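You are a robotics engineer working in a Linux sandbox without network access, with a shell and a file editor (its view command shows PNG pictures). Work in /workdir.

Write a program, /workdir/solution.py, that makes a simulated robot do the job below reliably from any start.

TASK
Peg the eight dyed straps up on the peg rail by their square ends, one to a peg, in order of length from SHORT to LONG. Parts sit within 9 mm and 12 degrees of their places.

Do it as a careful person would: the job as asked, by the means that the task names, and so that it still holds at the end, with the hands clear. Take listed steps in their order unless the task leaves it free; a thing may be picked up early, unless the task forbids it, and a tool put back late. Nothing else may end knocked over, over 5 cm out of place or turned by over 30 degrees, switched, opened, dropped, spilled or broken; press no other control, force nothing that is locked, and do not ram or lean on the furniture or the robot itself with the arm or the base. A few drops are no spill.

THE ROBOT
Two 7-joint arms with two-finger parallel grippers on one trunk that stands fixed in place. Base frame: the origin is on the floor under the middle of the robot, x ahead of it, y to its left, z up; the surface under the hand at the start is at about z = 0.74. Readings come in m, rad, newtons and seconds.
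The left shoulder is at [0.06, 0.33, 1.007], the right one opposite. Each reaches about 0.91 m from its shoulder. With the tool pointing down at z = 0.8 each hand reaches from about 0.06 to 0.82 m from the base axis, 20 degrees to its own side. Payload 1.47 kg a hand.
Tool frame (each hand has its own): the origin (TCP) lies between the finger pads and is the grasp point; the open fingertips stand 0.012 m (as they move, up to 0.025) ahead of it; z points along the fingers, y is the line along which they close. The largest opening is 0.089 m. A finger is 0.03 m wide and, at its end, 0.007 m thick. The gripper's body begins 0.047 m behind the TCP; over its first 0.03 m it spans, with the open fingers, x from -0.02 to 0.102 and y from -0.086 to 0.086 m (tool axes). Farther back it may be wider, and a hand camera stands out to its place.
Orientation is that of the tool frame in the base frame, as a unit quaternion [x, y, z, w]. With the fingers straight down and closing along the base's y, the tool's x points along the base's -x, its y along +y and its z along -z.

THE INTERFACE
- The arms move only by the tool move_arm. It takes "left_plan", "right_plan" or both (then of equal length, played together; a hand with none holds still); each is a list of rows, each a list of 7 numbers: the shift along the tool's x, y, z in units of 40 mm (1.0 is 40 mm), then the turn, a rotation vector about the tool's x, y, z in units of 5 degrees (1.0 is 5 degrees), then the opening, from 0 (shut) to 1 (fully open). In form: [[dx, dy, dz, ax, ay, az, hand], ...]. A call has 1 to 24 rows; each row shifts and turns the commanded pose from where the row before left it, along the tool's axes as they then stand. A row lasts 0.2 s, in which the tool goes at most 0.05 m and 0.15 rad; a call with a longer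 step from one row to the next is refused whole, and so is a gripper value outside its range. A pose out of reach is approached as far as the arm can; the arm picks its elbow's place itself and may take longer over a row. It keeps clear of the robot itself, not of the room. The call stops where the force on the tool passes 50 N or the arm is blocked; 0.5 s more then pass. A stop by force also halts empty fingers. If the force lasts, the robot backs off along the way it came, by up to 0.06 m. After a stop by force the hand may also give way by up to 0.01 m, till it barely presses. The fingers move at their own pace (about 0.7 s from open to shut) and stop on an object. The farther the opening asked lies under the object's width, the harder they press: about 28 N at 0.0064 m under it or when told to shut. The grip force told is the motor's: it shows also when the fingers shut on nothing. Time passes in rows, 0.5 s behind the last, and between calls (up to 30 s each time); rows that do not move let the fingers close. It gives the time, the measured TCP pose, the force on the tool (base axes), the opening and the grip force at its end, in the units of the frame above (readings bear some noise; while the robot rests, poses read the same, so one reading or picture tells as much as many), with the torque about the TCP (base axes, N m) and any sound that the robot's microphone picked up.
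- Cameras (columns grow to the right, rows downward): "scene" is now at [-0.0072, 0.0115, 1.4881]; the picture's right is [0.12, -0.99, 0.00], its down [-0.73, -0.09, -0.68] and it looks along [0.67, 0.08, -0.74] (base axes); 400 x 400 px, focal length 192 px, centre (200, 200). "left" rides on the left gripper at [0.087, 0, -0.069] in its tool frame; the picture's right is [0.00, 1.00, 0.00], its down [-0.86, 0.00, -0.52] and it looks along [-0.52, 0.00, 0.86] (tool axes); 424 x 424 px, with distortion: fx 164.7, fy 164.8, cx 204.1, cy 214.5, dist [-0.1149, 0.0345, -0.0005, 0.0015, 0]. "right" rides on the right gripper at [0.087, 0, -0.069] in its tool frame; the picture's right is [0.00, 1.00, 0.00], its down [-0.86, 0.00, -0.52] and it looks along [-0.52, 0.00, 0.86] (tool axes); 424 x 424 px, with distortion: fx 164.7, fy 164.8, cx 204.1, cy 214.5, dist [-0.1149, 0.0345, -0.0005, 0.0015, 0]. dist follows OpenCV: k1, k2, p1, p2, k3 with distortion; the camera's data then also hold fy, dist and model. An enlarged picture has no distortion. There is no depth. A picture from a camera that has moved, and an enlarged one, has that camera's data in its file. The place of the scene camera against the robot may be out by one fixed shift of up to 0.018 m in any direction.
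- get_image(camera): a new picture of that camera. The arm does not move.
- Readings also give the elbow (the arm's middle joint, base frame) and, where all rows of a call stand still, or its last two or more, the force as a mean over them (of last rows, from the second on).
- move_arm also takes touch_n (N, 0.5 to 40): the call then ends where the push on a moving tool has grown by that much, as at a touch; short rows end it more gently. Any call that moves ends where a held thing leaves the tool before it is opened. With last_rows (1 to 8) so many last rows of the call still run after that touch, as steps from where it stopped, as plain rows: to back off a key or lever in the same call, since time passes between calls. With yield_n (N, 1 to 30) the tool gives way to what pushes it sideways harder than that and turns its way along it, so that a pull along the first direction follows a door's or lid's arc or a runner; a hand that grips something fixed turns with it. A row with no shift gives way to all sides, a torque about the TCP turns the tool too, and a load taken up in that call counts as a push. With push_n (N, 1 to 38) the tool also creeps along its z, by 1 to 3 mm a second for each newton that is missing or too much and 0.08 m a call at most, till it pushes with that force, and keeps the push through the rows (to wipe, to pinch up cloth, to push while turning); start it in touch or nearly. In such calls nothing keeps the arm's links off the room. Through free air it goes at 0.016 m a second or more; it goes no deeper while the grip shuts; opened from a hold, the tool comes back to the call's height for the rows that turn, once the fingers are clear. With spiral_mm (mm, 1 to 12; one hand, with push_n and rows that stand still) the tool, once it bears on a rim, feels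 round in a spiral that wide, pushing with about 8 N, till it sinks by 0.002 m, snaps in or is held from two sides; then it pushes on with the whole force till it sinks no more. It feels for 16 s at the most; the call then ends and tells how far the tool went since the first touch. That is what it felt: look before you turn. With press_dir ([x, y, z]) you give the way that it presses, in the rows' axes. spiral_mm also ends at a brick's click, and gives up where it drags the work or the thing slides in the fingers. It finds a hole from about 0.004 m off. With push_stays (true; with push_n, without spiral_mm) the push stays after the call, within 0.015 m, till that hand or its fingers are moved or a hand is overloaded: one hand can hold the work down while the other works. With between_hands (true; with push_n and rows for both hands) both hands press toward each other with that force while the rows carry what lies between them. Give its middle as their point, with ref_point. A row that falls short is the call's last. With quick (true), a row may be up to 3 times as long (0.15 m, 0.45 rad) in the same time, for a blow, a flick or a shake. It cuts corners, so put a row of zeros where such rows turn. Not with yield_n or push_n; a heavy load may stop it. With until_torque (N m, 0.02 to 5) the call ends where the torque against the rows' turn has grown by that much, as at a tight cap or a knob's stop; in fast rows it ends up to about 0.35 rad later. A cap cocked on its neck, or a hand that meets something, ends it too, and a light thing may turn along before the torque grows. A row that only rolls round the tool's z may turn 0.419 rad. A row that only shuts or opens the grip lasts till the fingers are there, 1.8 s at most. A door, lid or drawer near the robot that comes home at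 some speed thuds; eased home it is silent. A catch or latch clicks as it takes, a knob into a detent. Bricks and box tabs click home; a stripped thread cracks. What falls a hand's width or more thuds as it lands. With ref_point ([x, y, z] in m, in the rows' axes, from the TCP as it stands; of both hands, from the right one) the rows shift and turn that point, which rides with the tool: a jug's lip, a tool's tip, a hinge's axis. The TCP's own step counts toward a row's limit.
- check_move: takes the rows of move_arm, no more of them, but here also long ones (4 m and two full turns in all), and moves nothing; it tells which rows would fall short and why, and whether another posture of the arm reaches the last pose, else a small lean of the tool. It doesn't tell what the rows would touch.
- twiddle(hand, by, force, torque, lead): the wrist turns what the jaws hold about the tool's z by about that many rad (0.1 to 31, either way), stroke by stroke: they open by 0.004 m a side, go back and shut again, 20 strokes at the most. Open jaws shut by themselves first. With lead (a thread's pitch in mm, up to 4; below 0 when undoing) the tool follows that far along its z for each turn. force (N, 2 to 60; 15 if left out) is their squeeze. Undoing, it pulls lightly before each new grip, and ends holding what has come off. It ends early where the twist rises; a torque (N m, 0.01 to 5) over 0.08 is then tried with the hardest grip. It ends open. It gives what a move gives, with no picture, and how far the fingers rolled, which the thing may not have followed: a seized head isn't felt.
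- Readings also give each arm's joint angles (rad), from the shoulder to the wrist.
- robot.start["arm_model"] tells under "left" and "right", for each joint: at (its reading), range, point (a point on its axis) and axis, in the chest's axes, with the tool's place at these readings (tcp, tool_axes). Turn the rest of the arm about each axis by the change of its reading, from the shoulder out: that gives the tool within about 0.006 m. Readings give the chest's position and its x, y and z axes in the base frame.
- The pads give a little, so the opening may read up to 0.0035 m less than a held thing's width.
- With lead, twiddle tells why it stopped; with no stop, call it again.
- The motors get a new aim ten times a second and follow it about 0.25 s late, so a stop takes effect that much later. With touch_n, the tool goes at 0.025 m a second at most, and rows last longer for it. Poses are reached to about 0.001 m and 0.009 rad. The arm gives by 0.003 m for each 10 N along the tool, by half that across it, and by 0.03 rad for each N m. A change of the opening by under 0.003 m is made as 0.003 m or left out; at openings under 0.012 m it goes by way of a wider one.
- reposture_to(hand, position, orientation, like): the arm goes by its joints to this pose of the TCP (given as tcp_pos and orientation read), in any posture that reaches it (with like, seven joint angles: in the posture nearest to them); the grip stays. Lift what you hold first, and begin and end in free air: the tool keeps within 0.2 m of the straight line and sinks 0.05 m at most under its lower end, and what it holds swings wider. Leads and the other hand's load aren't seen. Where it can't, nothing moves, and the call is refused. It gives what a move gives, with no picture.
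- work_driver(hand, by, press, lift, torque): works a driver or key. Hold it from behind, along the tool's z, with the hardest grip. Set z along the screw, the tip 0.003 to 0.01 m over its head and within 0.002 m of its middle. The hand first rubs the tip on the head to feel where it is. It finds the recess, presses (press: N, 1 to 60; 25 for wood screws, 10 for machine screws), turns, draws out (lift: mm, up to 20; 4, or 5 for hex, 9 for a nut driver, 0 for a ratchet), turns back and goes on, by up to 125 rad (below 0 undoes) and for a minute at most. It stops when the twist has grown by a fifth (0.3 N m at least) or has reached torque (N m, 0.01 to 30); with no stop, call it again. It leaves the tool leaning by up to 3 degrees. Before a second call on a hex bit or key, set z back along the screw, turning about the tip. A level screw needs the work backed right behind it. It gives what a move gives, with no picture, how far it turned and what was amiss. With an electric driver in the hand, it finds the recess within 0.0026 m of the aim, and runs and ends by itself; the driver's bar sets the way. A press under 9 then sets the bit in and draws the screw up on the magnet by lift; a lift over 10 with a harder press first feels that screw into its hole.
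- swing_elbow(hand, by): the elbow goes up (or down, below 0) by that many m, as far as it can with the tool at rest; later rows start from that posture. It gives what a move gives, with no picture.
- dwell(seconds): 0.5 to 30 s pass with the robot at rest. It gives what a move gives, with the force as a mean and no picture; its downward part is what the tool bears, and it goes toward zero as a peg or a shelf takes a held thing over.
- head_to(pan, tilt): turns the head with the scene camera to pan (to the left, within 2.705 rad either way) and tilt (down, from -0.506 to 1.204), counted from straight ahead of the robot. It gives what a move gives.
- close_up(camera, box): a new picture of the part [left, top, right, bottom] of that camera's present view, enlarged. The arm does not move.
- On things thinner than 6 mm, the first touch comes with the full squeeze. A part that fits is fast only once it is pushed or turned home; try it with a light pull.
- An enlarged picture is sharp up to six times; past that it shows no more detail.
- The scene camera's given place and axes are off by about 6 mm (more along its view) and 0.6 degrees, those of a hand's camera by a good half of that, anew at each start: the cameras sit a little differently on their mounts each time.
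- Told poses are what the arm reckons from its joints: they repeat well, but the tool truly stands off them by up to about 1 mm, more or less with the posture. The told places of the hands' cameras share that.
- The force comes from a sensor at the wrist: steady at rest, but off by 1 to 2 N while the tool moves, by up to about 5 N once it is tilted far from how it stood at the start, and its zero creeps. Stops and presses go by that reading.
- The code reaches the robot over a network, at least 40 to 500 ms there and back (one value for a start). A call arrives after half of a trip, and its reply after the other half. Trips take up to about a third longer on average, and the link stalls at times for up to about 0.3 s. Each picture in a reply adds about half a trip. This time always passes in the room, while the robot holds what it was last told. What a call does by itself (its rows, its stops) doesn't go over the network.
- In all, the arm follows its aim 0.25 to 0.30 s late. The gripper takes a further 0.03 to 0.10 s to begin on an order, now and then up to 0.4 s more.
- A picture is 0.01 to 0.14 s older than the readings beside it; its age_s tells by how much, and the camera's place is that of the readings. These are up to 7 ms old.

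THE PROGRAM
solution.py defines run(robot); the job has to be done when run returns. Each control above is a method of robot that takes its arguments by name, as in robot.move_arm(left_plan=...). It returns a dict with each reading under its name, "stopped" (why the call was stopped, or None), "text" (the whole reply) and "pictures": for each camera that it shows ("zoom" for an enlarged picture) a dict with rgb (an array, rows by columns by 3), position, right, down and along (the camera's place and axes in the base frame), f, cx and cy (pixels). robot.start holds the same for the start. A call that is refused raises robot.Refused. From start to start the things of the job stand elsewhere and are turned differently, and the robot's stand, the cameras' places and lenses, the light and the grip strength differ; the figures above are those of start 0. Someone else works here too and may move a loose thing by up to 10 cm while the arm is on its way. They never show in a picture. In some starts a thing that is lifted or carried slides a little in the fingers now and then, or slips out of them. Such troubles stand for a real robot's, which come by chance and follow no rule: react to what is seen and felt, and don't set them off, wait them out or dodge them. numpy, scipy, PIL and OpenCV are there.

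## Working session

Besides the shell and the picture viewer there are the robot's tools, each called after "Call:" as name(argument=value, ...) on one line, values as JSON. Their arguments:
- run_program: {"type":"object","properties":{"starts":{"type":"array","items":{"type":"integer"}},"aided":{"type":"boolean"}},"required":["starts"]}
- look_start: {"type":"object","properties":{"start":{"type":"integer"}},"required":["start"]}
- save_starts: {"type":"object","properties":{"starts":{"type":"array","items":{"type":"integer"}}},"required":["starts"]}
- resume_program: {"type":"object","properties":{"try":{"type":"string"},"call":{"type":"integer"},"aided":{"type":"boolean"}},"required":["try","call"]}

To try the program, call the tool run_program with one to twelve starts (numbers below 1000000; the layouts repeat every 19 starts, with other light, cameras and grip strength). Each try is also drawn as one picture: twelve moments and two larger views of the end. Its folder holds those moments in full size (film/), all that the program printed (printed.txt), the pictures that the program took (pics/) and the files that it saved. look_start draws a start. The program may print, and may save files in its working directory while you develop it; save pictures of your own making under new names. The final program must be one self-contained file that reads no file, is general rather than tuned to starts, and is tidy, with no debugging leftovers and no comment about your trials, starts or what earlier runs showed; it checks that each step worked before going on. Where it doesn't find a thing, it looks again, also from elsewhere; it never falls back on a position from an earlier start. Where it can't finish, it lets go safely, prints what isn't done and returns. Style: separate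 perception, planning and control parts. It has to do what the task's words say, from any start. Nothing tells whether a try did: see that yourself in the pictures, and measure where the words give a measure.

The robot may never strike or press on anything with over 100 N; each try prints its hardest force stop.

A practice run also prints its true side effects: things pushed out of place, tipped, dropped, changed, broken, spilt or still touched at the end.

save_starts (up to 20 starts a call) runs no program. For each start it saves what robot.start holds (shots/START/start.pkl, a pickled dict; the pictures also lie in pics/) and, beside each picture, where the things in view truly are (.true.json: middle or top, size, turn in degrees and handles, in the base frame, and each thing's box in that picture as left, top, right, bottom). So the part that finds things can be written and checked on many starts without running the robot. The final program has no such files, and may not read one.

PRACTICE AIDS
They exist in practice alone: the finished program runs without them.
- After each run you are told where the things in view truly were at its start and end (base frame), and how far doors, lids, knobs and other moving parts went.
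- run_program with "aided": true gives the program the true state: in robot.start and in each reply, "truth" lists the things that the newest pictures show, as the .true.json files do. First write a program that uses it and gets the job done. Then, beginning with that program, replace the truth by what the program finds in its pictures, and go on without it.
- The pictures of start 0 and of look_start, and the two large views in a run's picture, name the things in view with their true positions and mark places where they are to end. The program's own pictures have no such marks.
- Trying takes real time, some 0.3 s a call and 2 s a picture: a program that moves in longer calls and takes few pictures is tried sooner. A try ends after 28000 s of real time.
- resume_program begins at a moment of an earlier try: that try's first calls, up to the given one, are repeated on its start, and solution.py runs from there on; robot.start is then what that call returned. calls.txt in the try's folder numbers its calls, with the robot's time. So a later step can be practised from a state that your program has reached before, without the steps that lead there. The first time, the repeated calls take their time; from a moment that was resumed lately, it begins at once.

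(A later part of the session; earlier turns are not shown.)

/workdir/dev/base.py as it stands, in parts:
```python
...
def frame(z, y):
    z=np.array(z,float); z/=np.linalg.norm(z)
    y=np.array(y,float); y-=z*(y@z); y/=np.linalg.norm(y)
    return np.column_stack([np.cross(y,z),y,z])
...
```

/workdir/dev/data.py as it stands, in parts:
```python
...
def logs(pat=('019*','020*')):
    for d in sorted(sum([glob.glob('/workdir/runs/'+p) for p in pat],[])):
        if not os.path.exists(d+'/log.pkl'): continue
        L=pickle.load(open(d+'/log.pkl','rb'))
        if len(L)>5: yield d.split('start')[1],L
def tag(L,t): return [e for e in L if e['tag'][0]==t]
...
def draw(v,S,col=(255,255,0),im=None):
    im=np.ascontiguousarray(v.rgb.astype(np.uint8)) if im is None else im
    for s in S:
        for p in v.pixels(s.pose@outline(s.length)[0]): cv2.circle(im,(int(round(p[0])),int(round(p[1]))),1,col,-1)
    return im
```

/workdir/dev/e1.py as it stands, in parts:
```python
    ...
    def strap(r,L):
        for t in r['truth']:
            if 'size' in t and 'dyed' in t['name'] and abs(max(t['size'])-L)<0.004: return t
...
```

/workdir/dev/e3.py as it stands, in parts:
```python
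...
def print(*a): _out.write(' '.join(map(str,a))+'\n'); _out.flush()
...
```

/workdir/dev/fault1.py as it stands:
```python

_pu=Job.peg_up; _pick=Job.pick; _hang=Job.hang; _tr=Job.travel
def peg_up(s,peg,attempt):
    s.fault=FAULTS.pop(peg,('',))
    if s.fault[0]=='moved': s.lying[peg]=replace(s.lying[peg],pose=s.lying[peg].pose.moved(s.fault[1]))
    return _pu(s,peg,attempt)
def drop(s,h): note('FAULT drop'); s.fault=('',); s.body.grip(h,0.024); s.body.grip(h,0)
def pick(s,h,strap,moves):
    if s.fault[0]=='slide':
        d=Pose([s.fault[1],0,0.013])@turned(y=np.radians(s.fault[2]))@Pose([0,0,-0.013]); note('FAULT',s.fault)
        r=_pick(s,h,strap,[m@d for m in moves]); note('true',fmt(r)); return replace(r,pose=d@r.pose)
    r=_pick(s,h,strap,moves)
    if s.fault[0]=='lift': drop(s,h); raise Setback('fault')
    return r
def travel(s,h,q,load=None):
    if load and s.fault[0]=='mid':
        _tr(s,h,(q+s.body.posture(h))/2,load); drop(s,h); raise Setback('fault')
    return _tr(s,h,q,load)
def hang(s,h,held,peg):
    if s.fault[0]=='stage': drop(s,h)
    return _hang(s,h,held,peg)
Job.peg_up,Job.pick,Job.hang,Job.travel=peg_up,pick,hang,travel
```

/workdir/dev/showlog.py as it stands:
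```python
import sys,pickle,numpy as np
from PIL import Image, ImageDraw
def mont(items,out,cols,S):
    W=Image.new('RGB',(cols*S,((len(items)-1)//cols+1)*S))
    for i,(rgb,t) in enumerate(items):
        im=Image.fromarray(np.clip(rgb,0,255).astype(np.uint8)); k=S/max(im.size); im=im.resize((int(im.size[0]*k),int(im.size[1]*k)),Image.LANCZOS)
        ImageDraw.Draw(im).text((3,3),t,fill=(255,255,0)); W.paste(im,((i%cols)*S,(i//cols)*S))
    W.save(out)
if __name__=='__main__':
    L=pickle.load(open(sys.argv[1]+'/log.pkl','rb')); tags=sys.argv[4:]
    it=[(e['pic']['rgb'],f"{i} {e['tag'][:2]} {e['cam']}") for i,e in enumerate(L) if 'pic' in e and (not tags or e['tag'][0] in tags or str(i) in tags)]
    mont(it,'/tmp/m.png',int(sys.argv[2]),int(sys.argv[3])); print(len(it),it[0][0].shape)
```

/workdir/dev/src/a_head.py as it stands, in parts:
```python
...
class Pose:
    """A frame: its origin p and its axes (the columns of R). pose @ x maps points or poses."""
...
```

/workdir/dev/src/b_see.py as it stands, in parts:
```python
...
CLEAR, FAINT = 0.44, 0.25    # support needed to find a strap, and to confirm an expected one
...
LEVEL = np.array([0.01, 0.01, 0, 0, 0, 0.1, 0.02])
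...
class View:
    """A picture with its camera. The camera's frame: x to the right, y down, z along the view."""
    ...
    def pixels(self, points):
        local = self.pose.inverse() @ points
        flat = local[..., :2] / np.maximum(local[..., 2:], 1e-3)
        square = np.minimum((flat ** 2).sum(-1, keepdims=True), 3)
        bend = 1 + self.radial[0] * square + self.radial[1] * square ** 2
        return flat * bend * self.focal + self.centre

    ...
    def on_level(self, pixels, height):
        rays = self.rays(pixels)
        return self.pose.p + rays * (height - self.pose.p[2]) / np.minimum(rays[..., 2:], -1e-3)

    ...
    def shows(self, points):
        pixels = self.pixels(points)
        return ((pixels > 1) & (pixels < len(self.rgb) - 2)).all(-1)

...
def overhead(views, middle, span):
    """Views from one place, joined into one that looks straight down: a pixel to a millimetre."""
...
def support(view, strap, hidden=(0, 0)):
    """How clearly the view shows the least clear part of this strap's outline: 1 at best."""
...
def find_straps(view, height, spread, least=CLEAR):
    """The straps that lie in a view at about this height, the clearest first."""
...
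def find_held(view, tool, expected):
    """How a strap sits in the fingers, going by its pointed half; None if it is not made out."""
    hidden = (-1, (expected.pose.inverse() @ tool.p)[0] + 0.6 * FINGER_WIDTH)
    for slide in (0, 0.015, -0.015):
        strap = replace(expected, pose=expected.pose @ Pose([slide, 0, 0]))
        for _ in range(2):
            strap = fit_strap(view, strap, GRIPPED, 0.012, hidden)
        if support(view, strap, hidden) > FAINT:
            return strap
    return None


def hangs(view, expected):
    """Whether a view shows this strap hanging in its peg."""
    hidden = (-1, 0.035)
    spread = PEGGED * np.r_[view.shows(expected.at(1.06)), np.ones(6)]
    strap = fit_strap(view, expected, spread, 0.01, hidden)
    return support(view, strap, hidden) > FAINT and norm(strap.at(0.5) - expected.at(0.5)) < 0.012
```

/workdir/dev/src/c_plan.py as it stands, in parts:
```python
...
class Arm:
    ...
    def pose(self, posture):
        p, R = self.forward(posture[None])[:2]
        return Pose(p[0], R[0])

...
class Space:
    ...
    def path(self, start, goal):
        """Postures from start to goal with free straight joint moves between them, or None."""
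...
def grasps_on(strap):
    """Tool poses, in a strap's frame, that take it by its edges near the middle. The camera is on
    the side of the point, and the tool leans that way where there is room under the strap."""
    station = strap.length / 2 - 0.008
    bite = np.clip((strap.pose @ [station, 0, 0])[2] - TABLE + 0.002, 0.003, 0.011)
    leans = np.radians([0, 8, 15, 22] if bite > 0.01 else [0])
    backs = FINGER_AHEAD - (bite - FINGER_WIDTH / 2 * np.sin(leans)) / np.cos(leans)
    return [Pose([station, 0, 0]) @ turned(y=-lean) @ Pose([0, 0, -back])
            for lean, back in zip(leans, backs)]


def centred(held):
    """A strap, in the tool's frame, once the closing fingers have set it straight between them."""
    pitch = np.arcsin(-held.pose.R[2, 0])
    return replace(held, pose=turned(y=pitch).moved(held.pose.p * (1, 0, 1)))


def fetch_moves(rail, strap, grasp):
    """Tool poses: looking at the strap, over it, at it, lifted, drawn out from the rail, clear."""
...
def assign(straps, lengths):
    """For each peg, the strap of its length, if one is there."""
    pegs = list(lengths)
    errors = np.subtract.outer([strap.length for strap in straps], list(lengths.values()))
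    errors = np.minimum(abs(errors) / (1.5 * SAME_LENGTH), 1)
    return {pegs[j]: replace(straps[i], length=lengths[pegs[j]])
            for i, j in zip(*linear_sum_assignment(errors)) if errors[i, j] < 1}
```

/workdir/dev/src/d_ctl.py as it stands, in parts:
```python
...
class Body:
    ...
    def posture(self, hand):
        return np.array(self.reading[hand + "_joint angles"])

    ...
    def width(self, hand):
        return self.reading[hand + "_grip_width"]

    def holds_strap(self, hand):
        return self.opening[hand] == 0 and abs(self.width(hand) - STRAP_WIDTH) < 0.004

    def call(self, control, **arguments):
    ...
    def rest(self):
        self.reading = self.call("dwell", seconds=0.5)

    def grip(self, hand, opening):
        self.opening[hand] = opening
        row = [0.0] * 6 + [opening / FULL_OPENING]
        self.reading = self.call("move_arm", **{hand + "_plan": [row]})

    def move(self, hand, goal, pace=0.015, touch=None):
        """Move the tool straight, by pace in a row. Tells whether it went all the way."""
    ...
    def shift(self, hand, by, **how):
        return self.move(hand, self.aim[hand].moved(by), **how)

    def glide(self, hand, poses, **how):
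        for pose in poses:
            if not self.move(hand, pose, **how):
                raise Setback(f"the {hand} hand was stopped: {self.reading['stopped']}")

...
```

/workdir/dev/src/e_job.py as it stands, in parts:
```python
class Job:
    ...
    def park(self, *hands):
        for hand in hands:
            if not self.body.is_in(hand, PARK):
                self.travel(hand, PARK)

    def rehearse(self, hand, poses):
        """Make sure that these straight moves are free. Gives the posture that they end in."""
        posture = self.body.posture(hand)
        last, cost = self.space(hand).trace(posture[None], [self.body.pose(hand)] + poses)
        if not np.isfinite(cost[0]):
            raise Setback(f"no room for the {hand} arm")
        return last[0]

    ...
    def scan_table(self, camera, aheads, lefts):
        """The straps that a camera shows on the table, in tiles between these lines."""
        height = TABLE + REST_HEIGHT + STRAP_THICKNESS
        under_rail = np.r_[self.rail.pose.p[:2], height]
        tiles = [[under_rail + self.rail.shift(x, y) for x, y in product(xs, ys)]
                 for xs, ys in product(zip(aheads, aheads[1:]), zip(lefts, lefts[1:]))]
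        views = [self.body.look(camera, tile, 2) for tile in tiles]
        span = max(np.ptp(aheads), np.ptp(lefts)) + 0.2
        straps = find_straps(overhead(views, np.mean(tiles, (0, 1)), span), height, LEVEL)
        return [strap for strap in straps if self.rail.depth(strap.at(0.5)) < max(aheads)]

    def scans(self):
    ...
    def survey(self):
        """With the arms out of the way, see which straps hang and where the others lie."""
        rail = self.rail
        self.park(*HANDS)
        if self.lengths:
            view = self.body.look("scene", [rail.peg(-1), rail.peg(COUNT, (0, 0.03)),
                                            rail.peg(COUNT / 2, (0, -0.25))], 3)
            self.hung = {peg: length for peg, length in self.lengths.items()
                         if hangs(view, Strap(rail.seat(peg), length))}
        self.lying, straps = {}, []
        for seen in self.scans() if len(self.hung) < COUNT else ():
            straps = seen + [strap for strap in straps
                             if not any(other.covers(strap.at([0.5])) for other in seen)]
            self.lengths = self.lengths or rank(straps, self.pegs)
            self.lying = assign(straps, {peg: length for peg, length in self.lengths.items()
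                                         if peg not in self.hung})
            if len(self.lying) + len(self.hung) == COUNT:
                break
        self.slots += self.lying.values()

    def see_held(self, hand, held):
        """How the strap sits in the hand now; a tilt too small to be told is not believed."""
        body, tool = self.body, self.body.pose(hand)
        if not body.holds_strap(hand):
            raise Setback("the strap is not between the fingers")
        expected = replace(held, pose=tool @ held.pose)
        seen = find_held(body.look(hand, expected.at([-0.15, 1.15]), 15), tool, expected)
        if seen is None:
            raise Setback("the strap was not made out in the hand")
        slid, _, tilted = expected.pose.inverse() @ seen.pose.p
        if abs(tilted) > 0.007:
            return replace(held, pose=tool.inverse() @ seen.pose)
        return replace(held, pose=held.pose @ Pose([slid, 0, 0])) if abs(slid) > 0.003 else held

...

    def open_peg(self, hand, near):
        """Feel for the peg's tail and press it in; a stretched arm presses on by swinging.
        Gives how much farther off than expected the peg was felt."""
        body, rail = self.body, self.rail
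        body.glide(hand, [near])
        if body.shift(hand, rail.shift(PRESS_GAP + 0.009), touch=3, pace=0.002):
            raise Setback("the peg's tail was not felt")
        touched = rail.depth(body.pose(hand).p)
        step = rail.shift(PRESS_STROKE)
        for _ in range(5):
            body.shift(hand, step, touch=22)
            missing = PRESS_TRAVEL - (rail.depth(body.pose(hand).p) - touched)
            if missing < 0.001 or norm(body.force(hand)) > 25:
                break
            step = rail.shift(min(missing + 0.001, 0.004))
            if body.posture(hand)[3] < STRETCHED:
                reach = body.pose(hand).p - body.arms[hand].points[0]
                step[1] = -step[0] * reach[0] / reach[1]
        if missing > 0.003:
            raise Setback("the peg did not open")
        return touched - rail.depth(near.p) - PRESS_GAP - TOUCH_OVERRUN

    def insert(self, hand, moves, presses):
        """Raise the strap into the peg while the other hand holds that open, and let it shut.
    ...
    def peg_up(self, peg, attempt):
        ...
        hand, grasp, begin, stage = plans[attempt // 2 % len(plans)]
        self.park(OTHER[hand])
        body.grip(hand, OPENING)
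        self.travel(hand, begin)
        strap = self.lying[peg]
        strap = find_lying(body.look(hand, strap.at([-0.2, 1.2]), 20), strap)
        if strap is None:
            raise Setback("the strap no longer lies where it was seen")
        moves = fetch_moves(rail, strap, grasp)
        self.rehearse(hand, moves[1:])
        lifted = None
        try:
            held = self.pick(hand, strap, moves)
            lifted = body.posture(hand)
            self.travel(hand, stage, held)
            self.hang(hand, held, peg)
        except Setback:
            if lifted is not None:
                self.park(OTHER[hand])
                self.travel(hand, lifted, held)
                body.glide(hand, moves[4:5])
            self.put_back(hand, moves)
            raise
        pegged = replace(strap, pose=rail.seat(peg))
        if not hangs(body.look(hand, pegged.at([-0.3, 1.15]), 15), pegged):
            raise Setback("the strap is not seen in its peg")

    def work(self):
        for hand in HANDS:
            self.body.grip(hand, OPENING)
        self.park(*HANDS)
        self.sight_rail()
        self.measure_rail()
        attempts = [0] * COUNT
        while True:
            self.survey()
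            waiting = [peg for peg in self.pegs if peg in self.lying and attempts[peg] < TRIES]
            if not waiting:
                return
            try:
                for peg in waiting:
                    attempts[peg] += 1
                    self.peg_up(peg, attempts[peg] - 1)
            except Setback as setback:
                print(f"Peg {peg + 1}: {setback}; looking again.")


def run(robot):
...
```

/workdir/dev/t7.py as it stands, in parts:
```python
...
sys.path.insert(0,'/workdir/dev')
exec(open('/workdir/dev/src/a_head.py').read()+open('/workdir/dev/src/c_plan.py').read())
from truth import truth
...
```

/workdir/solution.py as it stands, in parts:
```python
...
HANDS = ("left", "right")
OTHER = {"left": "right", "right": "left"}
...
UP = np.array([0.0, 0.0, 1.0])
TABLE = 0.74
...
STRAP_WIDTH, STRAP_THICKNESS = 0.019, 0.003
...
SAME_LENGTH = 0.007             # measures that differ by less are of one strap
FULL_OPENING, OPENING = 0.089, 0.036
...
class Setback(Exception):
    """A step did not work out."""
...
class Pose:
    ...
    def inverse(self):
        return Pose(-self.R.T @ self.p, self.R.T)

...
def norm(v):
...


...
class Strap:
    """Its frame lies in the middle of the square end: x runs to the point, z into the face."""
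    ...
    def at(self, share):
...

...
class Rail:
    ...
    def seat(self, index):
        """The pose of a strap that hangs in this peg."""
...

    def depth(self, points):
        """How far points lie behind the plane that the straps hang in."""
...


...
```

Call:
run_program(starts=[3110,5799])

```text
start 3110: the program ran to its end; ended at 1040 s after 551 calls; force stops 0; side effects: none; picture: runs/027_start3110/film.png
truly, at the start (base frame, m): black dyed short strap middle [0.622, -0.02, 0.759], turned -92.0 degrees; brown dyed short strap middle [0.628, 0.188, 0.759], turned -92.0 degrees; black dyed short strap middle [0.619, -0.124, 0.759], turned -92.0 degrees; beige dyed short strap middle [0.625, 0.084, 0.759], turned -92.0 degrees; brown dyed short strap middle [0.63, 0.24, 0.759], turned -92.0 degrees; black dyed short strap middle [0.62, -0.072, 0.759], turned -92.0 degrees; red dyed short strap middle [0.626, 0.136, 0.759], turned -92.0 degrees; black dyed short strap middle [0.623, 0.032, 0.759], turned -92.0 degrees; third rail peg jaw middle [0.725, 0.14, 1.022], turned to -0.0 degrees (shut 0.0, open 27.0); second rail peg jaw middle [0.725, 0.2, 1.022], turned to -0.0 degrees (shut 0.0, open 27.0); fourth rail peg jaw middle [0.725, 0.08, 1.022], turned to -0.0 degrees (shut 0.0, open 27.0); seventh rail peg jaw middle [0.725, -0.1, 1.022], turned to -0.0 degrees (shut 0.0, open 27.0); eighth rail peg jaw middle [0.725, -0.16, 1.022], turned to -0.0 degrees (shut 0.0, open 27.0); first rail peg jaw middle [0.725, 0.26, 1.022], turned to -0.0 degrees (shut 0.0, open 27.0); sixth rail peg jaw middle [0.725, -0.04, 1.022], turned to -0.0 degrees (shut 0.0, open 27.0); fifth rail peg jaw middle [0.725, 0.02,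 1.022], turned to -0.0 degrees (shut 0.0, open 27.0)
truly, at the end (base frame, m): black dyed short strap middle [0.729, 0.26, 0.959], turned -90.0 degrees; brown dyed short strap middle [0.729, 0.199, 0.952], turned -90.0 degrees; black dyed short strap middle [0.707, 0.066, 0.741], turned -23.0 degrees; beige dyed short strap middle [0.729, 0.079, 0.934], turned -90.0 degrees; brown dyed short strap middle [0.729, 0.018, 0.928], turned -90.0 degrees; black dyed short strap middle [0.697, -0.021, 0.754], turned -106.0 degrees; red dyed short strap middle [0.729, -0.102, 0.914], turned -90.0 degrees; black dyed short strap middle [0.729, -0.161, 0.901], turned -90.0 degrees; first rail peg jaw middle [0.725, 0.26, 1.022], turned to 4.7 degrees (shut 0.0, open 27.0); second rail peg jaw middle [0.725, 0.2, 1.022], turned to 5.4 degrees (shut 0.0, open 27.0); eighth rail peg jaw middle [0.725, -0.16, 1.022], turned to 5.2 degrees (shut 0.0, open 27.0)
truly, parts that move: third rail peg jaw turns from 0 (shut) to 27 (open) degrees: -0 at the start, -0 to 18 on the way, -0 at the end; second rail peg jaw turns from 0 (shut) to 27 (open) degrees: -0 at the start, -0 to 21.4 on the way, 5.4 at the end; fourth rail peg jaw turns from 0 (shut) to 27 (open) degrees: -0 at the start, -0 to 17.9 on the way, 4.8 at the end; seventh rail peg jaw turns from 0 (shut) to 27 (open) degrees: -0 at the start, -0 to 18.3 on the way, 4.8 at the end; eighth rail peg jaw turns from 0 (shut) to 27 (open) degrees: -0 at the start, -0 to 20.9 on the way, 5.2 at the end; first rail peg jaw turns from 0 (shut) to 27 (open) degrees: -0 at the start, -0 to 15 on the way, 4.7 at the end; sixth rail peg jaw turns from 0 (shut) to 27 (open) degrees: -0 at the start, -0 to -0 on the way, -0 at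 the end; fifth rail peg jaw turns from 0 (shut) to 27 (open) degrees: -0 at the start, -0 to 15.6 on the way, 4.7 at the end
Peg 2: the strap no longer lies where it was seen; looking again.
Peg 3: the right hand was stopped: stopped in row 5 (right hand): the held thing left the tool; the commanded pose is now the measured one; looking again.
Peg 4: fault; looking again.
Peg 6: fault; looking again.
Peg 8: the peg does not hold the strap; looking again.
Peg 8: the strap is not between the fingers; looking again.
Not done: no strap hangs in pegs [3, 6], counted from the left.

start 5799: the program ran to its end; ended at 781 s after 465 calls; force stops 0; side effects: none; picture: runs/027_start5799/film.png
truly, at the start (base frame, m): black dyed short strap middle [0.515, -0.124, 0.759], turned -88.0 degrees; brown dyed short strap middle [0.508, 0.084, 0.759], turned -88.0 degrees; black dyed short strap middle [0.518, -0.227, 0.759], turned -88.0 degrees; beige dyed short strap middle [0.511, -0.02, 0.759], turned -88.0 degrees; brown dyed short strap middle [0.506, 0.136, 0.759], turned -88.0 degrees; black dyed short strap middle [0.516, -0.176, 0.759], turned -88.0 degrees; red dyed short strap middle [0.509, 0.032, 0.759], turned -88.0 degrees; black dyed short strap middle [0.513, -0.072, 0.759], turned -88.0 degrees; second rail peg jaw middle [0.575, 0.1, 1.022], turned to -0.0 degrees (shut 0.0, open 27.0); third rail peg jaw middle [0.575, 0.04, 1.022], turned to -0.0 degrees (shut 0.0, open 27.0); first rail peg jaw middle [0.575, 0.16, 1.022], turned to -0.0 degrees (shut 0.0, open 27.0); fourth rail peg jaw middle [0.575, -0.02, 1.022], turned to -0.0 degrees (shut 0.0, open 27.0); fifth rail peg jaw middle [0.575, -0.08, 1.022], turned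 to -0.0 degrees (shut 0.0, open 27.0); sixth rail peg jaw middle [0.575, -0.14, 1.022], turned to -0.0 degrees (shut 0.0, open 27.0); seventh rail peg jaw middle [0.575, -0.2, 1.022], turned to -0.0 degrees (shut 0.0, open 27.0); eighth rail peg jaw middle [0.575, -0.26, 1.022], turned to -0.0 degrees (shut 0.0, open 27.0)
truly, at the end (base frame, m): black dyed short strap middle [0.579, 0.157, 0.958], turned -90.0 degrees; brown dyed short strap middle [0.577, 0.098, 0.941], turned -90.0 degrees; black dyed short strap middle [0.579, 0.038, 0.94], turned -90.0 degrees; beige dyed short strap middle [0.579, -0.02, 0.935], turned -90.0 degrees; brown dyed short strap middle [0.579, -0.082, 0.925], turned -90.0 degrees; black dyed short strap middle [0.579, -0.14, 0.922], turned -90.0 degrees; red dyed short strap middle [0.579, -0.199, 0.911], turned -90.0 degrees; black dyed short strap middle [0.591, -0.288, 0.741], turned 91.0 degrees; eighth rail peg jaw middle [0.575, -0.26, 1.022], turned to -0.0 degrees (shut 0.0, open 27.0); seventh rail peg jaw middle [0.575, -0.2, 1.022], turned to 5.2 degrees (shut 0.0, open 27.0); first rail peg jaw middle [0.575, 0.16, 1.022], turned to 5.1 degrees (shut 0.0, open 27.0); sixth rail peg jaw middle [0.575, -0.14, 1.022], turned to 5.4 degrees (shut 0.0, open 27.0); second rail peg jaw middle [0.575, 0.1, 1.022], turned to 5.3 degrees (shut 0.0, open 27.0); fifth rail peg jaw middle [0.575, -0.08, 1.022], turned to 5.4 degrees (shut 0.0, open 27.0); third rail peg jaw middle [0.575, 0.04, 1.022], turned to 5.0 degrees (shut 0.0, open 27.0); fourth rail peg jaw middle [0.575, -0.02, 1.022], turned to 5.4 degrees (shut 0.0, open 27.0)
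truly, parts that move: second rail peg jaw turns from 0 (shut) to 27 (open) degrees: -0 at the start, -0 to 20.9 on the way, 5.3 at the end; third rail peg jaw turns from 0 (shut) to 27 (open) degrees: -0 at the start, -0 to 18.2 on the way, 5 at the end; first rail peg jaw turns from 0 (shut) to 27 (open) degrees: -0 at the start, -0 to 20.9 on the way, 5.1 at the end; fourth rail peg jaw turns from 0 (shut) to 27 (open) degrees: -0 at the start, -0 to 22.2 on the way, 5.4 at the end; fifth rail peg jaw turns from 0 (shut) to 27 (open) degrees: -0 at the start, -0 to 20.4 on the way, 5.4 at the end; sixth rail peg jaw turns from 0 (shut) to 27 (open) degrees: -0 at the start, -0 to 22.4 on the way, 5.4 at the end; seventh rail peg jaw turns from 0 (shut) to 27 (open) degrees: -0 at the start, -0 to 21.2 on the way, 5.2 at the end; eighth rail peg jaw turns from 0 (shut) to 27 (open) degrees: -0 at the start, -0 to -0 on the way, -0 at the end
Peg 2: the strap no longer lies where it was seen; looking again.
Peg 3: the right hand was stopped: stopped in row 7 (right hand): the arm was blocked (hand on something outside); the commanded pose is now the measured one; looking again.
Peg 4: fault; looking again.
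Peg 4: the strap is not between the fingers; looking again.
Peg 4: the strap is not between the fingers; looking again.
Peg 6: fault; looking again.
Peg 8: the strap is not between the fingers; looking again.
All straps hang in their pegs, from SHORT to LONG.
```

```bash
cd /workdir; f() { awk "/===== peg_up _ $2/,/$3/" runs/027_start$1/trace.txt | grep -vE '^pic|repo|find_held' | sed -E 's/ -> /→/; s/, /,/g' | cut -c1-150; }; f 3110 '2 0' 'SETBACK' | grep -E 'see_held|stop|FAULT'; echo; f 5799 '1 1' '> peg_up' | grep -E '>'; echo; f 5799 '3 1' '> peg_up' | grep -E 'find_ly|stop|SETB|w 0.0(1[0-7]|2|0)' | head -14; echo; f 3110 '7 0' '> peg_up' | grep -E 'FAULT|find_ly|stop|SETB|=====|see_held'| head -40; python3 - <<'E'
import sys; sys.path.insert(0,'dev')
from data import *
D=dict(logs(['027*'])); it=[]
for s in D: it+=[(e['pic']['rgb'],s) for e in tag(D[s],'survey')[-4:]]
mont(it,'/tmp/m.png',4,400)
E
```

```text
FAULT ('slide',-0.02,7)
t188.2 move r [0.6474,-0.125,0.784] F [-0.2,-0.2,0.4] w 0.036  stopped in row 2 (right hand): the force on the tool changed by as much as was asked; t
> see_held right S([-43.3,0.0,20.2] d[0.993,0.0,0.118] L138.8)→S([-43.3,0.0,20.2] d[0.993,0.0,0.118] L138.8)
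t194.1 move r [0.6263,-0.1249,0.8577] F [-0.1,-0.1,0.0] w 0.0  stopped in row 5 (right hand): the held thing left the tool; the commanded pose is now 
SETBACK peg_up the right hand was stopped: stopped in row 5 (right hand): the held thing left the tool; the commanded pose is now the measured one

> find_lying S([572.5,86.0,759.5] d[-1.0,-0.027,0.0] L124.4)→S([569.8,88.2,759.5] d[-0.999,-0.038,0.0] L125.3)
> see_held right S([-53.5,0.0,22.3] d[0.99,0.0,-0.138] L125.3)→S([-53.5,0.0,22.3] d[0.99,0.0,-0.138] L125.3)
> see_held right S([-53.5,0.0,22.3] d[0.99,0.0,-0.138] L125.3)→S([-53.5,0.0,22.3] d[0.99,0.0,-0.138] L125.3)
> see_held right S([-53.5,0.0,22.3] d[0.99,0.0,-0.138] L125.3)→S([-53.5,0.0,22.3] d[0.99,0.0,-0.138] L125.3)
> open_peg left [0.5402,0.108,1.0683]→-0.0006
> see_held right S([-53.5,0.0,22.3] d[0.99,0.0,-0.138] L125.3)→S([-53.5,0.0,22.3] d[0.99,0.0,-0.138] L125.3)
> hangs S([579.7,100.2,1012.2] d[0.0,0.0,-1.0] L125.3)→True
> peg_up 1 1→None

> find_lying S([528.2,3.8,759.5] d[-0.972,-0.234,0.0] L155.1)→S([517.6,4.2,772.9] d[-0.94,-0.281,-0.191] L151.3)
t356.1 move l [0.4491,-0.0159,0.78] F [-0.4,-0.1,0.1] w 0.036  stopped in row 2 (left hand): the force on the tool changed by as much as was asked; th
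SETBACK see_held the strap is not between the fingers
SETBACK peg_up the strap is not between the fingers
> find_lying S([522.9,14.1,759.5] d[-0.964,-0.267,0.0] L155.1)→S([512.6,13.3,771.9] d[-0.934,-0.305,-0.185] L151.1)
t436.9 move l [0.4427,-0.0096,0.7766] F [-0.6,0.2,1.3] w 0.036  stopped in row 2 (left hand): the force on the tool changed by as much as was asked; t
SETBACK see_held the strap is not between the fingers
SETBACK peg_up the strap is not between the fingers
> find_lying S([450.5,-19.8,759.5] d[-0.95,-0.314,0.0] L155.1)→S([458.9,-20.5,741.5] d[-0.947,-0.32,0.0] L154.4)
t465.0 move l [0.3905,-0.0436,0.7664] F [-0.3,0.4,0.9] w 0.036  stopped in row 2 (left hand): the force on the tool changed by as much as was asked; t
t491.8 move r [0.5476,-0.0279,1.0679] F [-0.4,0.4,-0.1] w 0.0  stopped in row 7 (right hand): the force on the tool changed by as much as was asked; t

===== peg_up _ 7 0
> find_lying S([730.6,27.4,759.5] d[-0.999,0.042,0.0] L216.5)→S([731.2,4.7,759.5] d[-0.944,0.329,0.0] L214.0)
t608.5 move l [0.6366,0.037,0.7835] F [0.0,0.4,0.9] w 0.0356  stopped in row 2 (left hand): the force on the tool changed by as much as was asked; the
> see_held left S([-99.7,0.0,24.6] d[1.0,0.0,0.002] L214.0)→S([-99.7,0.0,24.6] d[1.0,0.0,0.002] L214.0)
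FAULT drop
> see_held left S([-99.7,0.0,24.6] d[1.0,0.0,0.002] L214.0)→S([-73.6,0.0,24.7] d[1.0,0.0,0.002] L214.0)
> see_held left S([-73.6,0.0,24.7] d[1.0,0.0,0.002] L214.0)→S([-73.6,0.0,24.7] d[1.0,0.0,0.002] L214.0)
t637.7 move r [0.6991,-0.1677,1.0702] F [-0.2,0.5,0.7] w 0.0  stopped in row 8 (right hand): the force on the tool changed by as much as was asked; th
===== put_back _ left _
t667.6 move l [0.6366,0.0375,0.7879] F [-0.3,0.1,1.0] w 0.0192  stopped in row 2 (left hand): the force on the tool changed by as much as was asked; t
SETBACK peg_up the peg does not hold the strap
===== survey _
===== peg_up _ 7 1
> find_lying S([678.5,26.4,759.5] d[-0.963,0.27,0.0] L216.5)→S([669.8,25.2,771.8] d[-0.935,0.331,-0.13] L215.7)
t770.2 move l [0.5749,0.0586,0.7836] F [-0.6,0.2,1.4] w 0.036  stopped in row 2 (left hand): the force on the tool changed by as much as was asked; th
SETBACK see_held the strap is not between the fingers
===== put_back _ left _
SETBACK peg_up the strap is not between the fingers
===== survey _
===== peg_up _ 7 2
> find_lying S([671.2,6.0,759.5] d[-0.942,0.335,0.0] L216.5)→S([665.7,5.1,768.9] d[-0.915,0.387,-0.112] L218.3)
t882.0 move l [0.5703,0.0462,0.783] F [-1.1,0.1,1.2] w 0.036  stopped in row 2 (left hand): the force on the tool changed by as much as was asked; the
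> see_held left S([-97.0,0.0,39.5] d[0.991,0.0,-0.137] L218.3)→S([-97.0,0.0,39.5] d[0.991,0.0,-0.137] L218.3)
> see_held left S([-97.0,0.0,39.5] d[0.991,0.0,-0.137] L218.3)→S([-97.0,0.0,39.5] d[0.991,0.0,-0.137] L218.3)
> see_held left S([-97.0,0.0,39.5] d[0.991,0.0,-0.137] L218.3)→S([-97.0,0.0,39.5] d[0.991,0.0,-0.137] L218.3)
t906.3 move r [0.6988,-0.1682,1.0693] F [-0.4,0.7,0.2] w 0.0  stopped in row 8 (right hand): the force on the tool changed by as much as was asked; th
> see_held left S([-97.0,0.0,39.5] d[0.991,0.0,-0.137] L218.3)→S([-97.0,0.0,39.5] d[0.991,0.0,-0.137] L218.3)
```

View /tmp/m.png

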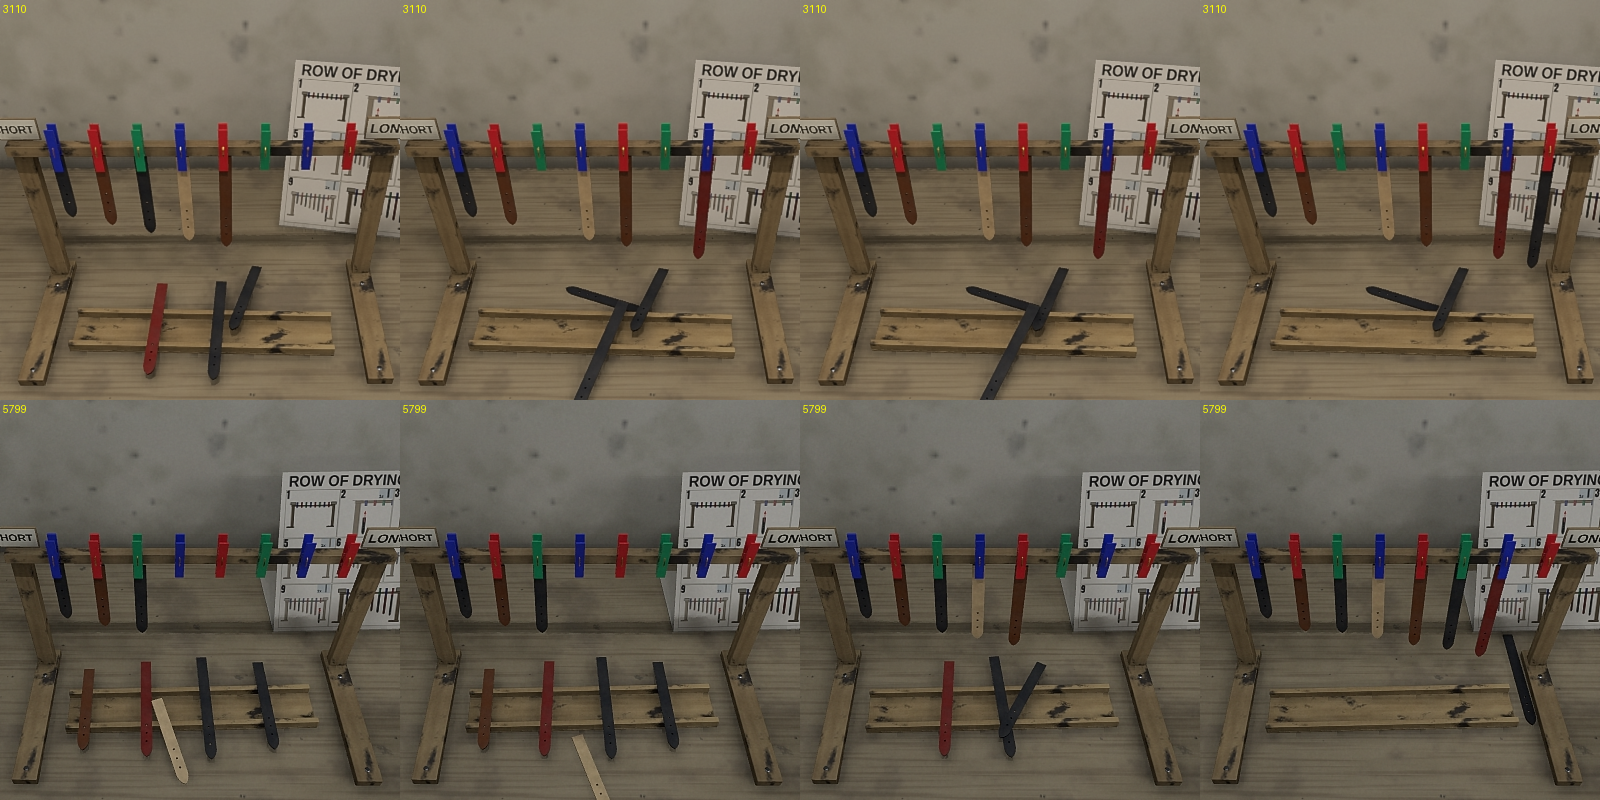

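```bash
cd /workdir; for s in 3110 5799; do awk '/===== peg_up _ 6 0/,/true/' runs/027_start$s/trace.txt | grep -A4 FAULT | cut -c1-110; done; grep '> scan_table' runs/027_start3110/trace.txt | tail -4 | cut -c1-330; python3 - <<'E'
import sys; sys.path.insert(0,'dev')
from data import *
L=dict(logs(['027_start3110']))['3110']; it=[]
E=tag(L,'scan_table')
for V in (E[-16:-14],E[-8:-4],E[-4:]):
    o=overhead([View(e['pic'],Pose(e['cor'])) for e in V],np.array([0.66,0.05,0.761]),0.6); S=find_straps(o,0.761,LEVEL,0.2)
    print([(x.pose.p[:2],round(x.length,3),round(float(support(o,x)),2)) for x in S]); it.append((draw(o,S),''))
mont(it,'/tmp/m.png',3,500)
E
```

```text
FAULT ('slide', 0, 12)
t551.4 move l [0.6363, 0.1374, 0.8012] F [0.2, 0.4, 0.5] w 0.036  
t553.0 move l [0.6323, 0.1304, 0.776] F [-0.1, 0.1, 0.5] w 0.036  
t554.3 move l [0.6333, 0.1322, 0.7745] F [0.0, 0.0, 1.3] w 0.0189  
pic 72 see_held left
FAULT ('slide', 0, 12)
t693.7 move l [0.5165, 0.0308, 0.8009] F [-0.1, -0.1, -0.2] w 0.036  
t695.5 move l [0.5169, 0.0305, 0.7756] F [-0.2, 0.1, -0.2] w 0.036  
t696.9 move l [0.5169, 0.0306, 0.7757] F [0.0, 0.2, -0.1] w 0.0187  
pic 91 see_held left
> scan_table scene -> S([874.4, -118.7, 759.5] d[-0.994, 0.113, 0.0] L84.4) S([766.0, -46.6, 759.5] d[-0.948, 0.319, 0.0] L159.5) S([873.7, -192.7, 759.5] d[-0.974, 0.225, 0.0] L110.8)
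> scan_table scene -> S([766.0, -46.7, 759.5] d[-0.948, 0.319, 0.0] L159.5)
> scan_table left -> S([665.0, 10.3, 759.5] d[0.386, 0.923, 0.0] L130.3) S([762.6, -35.0, 759.5] d[-0.972, 0.236, 0.0] L156.6)
> scan_table right -> S([767.5, -48.7, 759.5] d[-0.947, 0.322, 0.0] L161.8)
[(array([ 0.87, -0.12]), np.float64(0.084), 0.74), (array([ 0.77, -0.05]), np.float64(0.16), 0.72), (array([ 0.87, -0.19]), np.float64(0.111), 0.7), (array([0.71, 0.12]), np.float64(0.137), 0.39), (array([0.84, 0.33]), np.float64(0.232), 0.35), (array([0.85, 0.01]), np.float64(0.119), 0.31), (array([0.64, 0.12]), np.float64(0.141), 0.28)]
[(array([0.66, 0.01]), np.float64(0.13), 0.55), (array([ 0.76, -0.03]), np.float64(0.156), 0.49), (array([ 0.88, -0.25]), np.float64(0.131), 0.3), (array([0.84, 0.15]), np.float64(0.177), 0.24), (array([0.84, 0.18]), np.float64(0.121), 0.23)]
[(array([ 0.77, -0.05]), np.float64(0.162), 0.44), (array([0.85, 0.03]), np.float64(0.144), 0.43), (array([ 0.67, -0.  ]), np.float64(0.13), 0.32), (array([ 0.87, -0.13]), np.float64(0.084), 0.27), (array([ 0.86, -0.22]), np.float64(0.102), 0.26), (array([0.49, 0.15]), np.float64(0.122), 0.23)]
```

View /tmp/m.png

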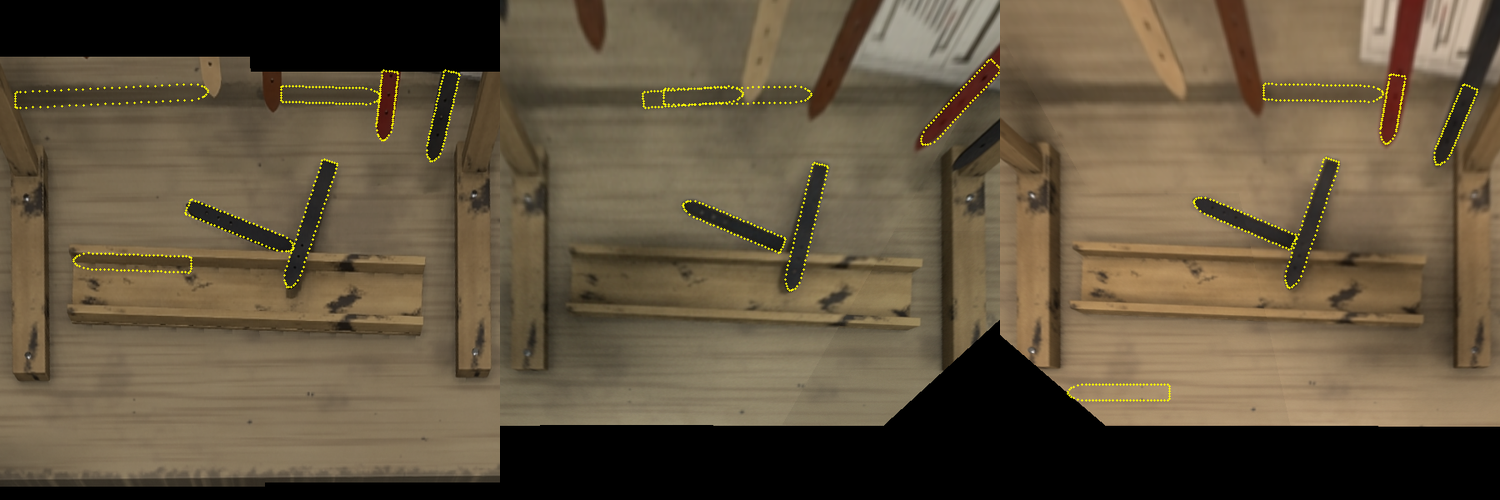

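```bash
cd /workdir; python3 - <<'E'
def sub(p,*pairs):
    p='dev/src/'+p; s=open(p).read()
    for a,b in pairs:
        assert s.count(a)==1,(p,a); s=s.replace(a,b)
    open(p,'w').write(s)
def between(p,a,b,new):
    p='dev/src/'+p; s=open(p).read(); i=s.index(a); j=s.index(b,i) if b else len(s)
    open(p,'w').write(s[:i]+new+s[j:])
open('dev/ed.py','w').write('''
def sub(p,*pairs):
    p='/workdir/dev/src/'+p; s=open(p).read()
    for a,b in pairs:
        assert s.count(a)==1,(p,a); s=s.replace(a,b)
    open(p,'w').write(s)
def between(p,a,b,new):
    p='/workdir/dev/src/'+p; s=open(p).read(); i=s.index(a); j=s.index(b,i) if b else len(s)
    open(p,'w').write(s[:i]+new+s[j:])
''')
sub('b_see.py',
("        if support(view, strap, hidden) > FAINT:\n","        if support(view, strap, hidden) > FAINT and view.shows(strap.at(0.94)):\n"),
("support(view, strap, hidden) > FAINT and norm(strap.at(0.5) - expected.at(0.5)) < 0.012","support(view, strap, hidden) > CLEAR and norm(strap.at(0.5) - expected.at(0.5)) < 0.012"))
sub('c_plan.py',
('''"""For each peg, the strap of its length, if one is there."""''','''"""For each peg, the strap that seems to be of its length; a fallen one may be foreshortened."""'''),
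("(1.5 * SAME_LENGTH)","(5 * SAME_LENGTH)"),
("- TABLE + 0.002, 0.003, 0.011)","- TABLE, 0.0015, 0.011)"),
('''def centred(held):''','''def nearby_grasps(strap, grasp):
    """This grasp, then others along the strap that leave room for the peg and show the point."""
    station = strap.length / 2 - 0.008
    return [Pose([along, 0, 0]) @ grasp for along in (0, -0.018, 0.018, -0.036, 0.036)
            if not along or station + along > 0.042 and 0.04 < strap.length - station - along < 0.12]


def centred(held):'''))
sub('d_ctl.py',('''    def holds_strap(self, hand):
        return self.opening[hand] == 0 and abs(self.width(hand) - STRAP_WIDTH) < 0.004
''','''    def is_laden(self, hand):
        return self.opening[hand] == 0 and self.width(hand) > STRAP_THICKNESS / 2
'''))
sub('e_job.py',
("if not body.holds_strap(hand):","if abs(body.width(hand) - STRAP_WIDTH) > 0.004:"),
('''        straps = find_straps(overhead(views, np.mean(tiles, (0, 1)), span), height, LEVEL)
        return [strap for strap in straps if self.rail.depth(strap.at(0.5)) < max(aheads)]
''','''        view = overhead(views, np.mean(tiles, (0, 1)), span)
        hung = [view.on_level(view.pixels(Strap(self.rail.seat(peg), length).at([0.85])), height)
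                for peg, length in self.hung.items()]
        return [strap for strap in find_straps(view, height, LEVEL)
                if self.rail.depth(strap.at(0.5)) < max(aheads) and not any(map(strap.covers, hung))]
'''),
('''        if self.lengths:
            view''','''        if self.hung:
            view'''),
('''{peg: length for peg, length in self.lengths.items()
                         if hangs''','''{peg: length for peg, length in self.hung.items()
                         if hangs'''),
('''                print(f"Peg {peg + 1}: {setback}; looking again.")
''','''                print(f"Peg {peg + 1}: {setback}; looking again.")
                self.let_go()
'''))
between('e_job.py','    def pick(','    def open_peg','''    def straddle(self, hand, strap, grasp):
        """Lower the open fingers on either side of the strap; where they land on something, try
        farther along it. Gives the moves that fetch the strap from there."""
        body = self.body
        for grasp in nearby_grasps(strap, grasp):
            moves = fetch_moves(self.rail, strap, grasp)
            self.rehearse(hand, moves[1:])
            body.glide(hand, moves[1:2])
            if not body.move(hand, moves[2], touch=4):
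                body.shift(hand, 0.0005 * UP)
            if norm(body.pose(hand).p - moves[2].p) < 0.006:
                return moves
            body.glide(hand, moves[1:2])
        raise Setback("no room for the fingers beside the strap")

    def pick(self, hand, strap, moves):
        """Take the strap by its edges and lift it clear. Gives the strap in the tool's frame."""
        body = self.body
        try:
            body.grip(hand, 0)
            held = centred(replace(strap, pose=body.pose(hand).inverse() @ strap.pose))
            seen = self.see_held(hand, held)
            if norm(seen.at(0.5) - held.at(0.5)) > SAME_LENGTH:
                raise Setback("the strap no longer lies where it was seen")
            body.glide(hand, moves[3:])
        except Setback:
            self.put_back(hand, moves)
            raise
        return seen

    def put_back(self, hand, moves):
        """Lay whatever the hand holds where it was picked up, and take the hand away."""
        body = self.body
        if body.is_laden(hand):
            body.move(hand, moves[3])
            body.move(hand, moves[2], touch=4)
        body.grip(hand, OPENING)
        body.glide(hand, moves[1::-1])

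    def let_go(self):
        """As a last resort, lower what a hand still holds until it touches, and release it."""
        body = self.body
        for hand in filter(body.is_laden, HANDS):
            here = body.pose(hand)
            body.shift(hand, (TABLE - here.p[2]) * UP, touch=4)
            body.grip(hand, OPENING)
            body.move(hand, here)

''')
between('e_job.py','''        moves = fetch_moves(rail, strap, grasp)
        self.rehearse(hand, moves[1:])
        lifted''','        pegged = replace','''        moves = self.straddle(hand, strap, grasp)
        held = self.pick(hand, strap, moves)
        lifted = body.posture(hand)
        try:
            self.travel(hand, stage, held)
            self.hang(hand, held, peg)
        except Setback:
            self.park(OTHER[hand])
            body.rest()
            if body.is_laden(hand):
                self.travel(hand, lifted, held)
                body.glide(hand, moves[4:5])
                self.put_back(hand, moves)
            raise
''')
s=open('dev/fault1.py').read()
s=s.replace("r=_pick(s,h,strap,[m@d for m in moves])","r=_pick(s,h,strap,moves)").replace("s.body.grip(h,0.024); s.body.grip(h,0)","s.body.grip(h,0.026); s.body.rest(); s.body.grip(h,0)")
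open('dev/fault1.py','w').write(s)
E
(cat dev/src/[a-e]_*.py dev/log1.py dev/fault1.py; echo "FAULTS={0:('slide',0.008,5),1:('lift',),2:('slide',-0.02,7),3:('mid',),4:('slide',0.005,-4),5:('stage',),6:('slide',0,12),7:('slide',0.012,-3)}") > solution.py
```

```text
(no output)
```

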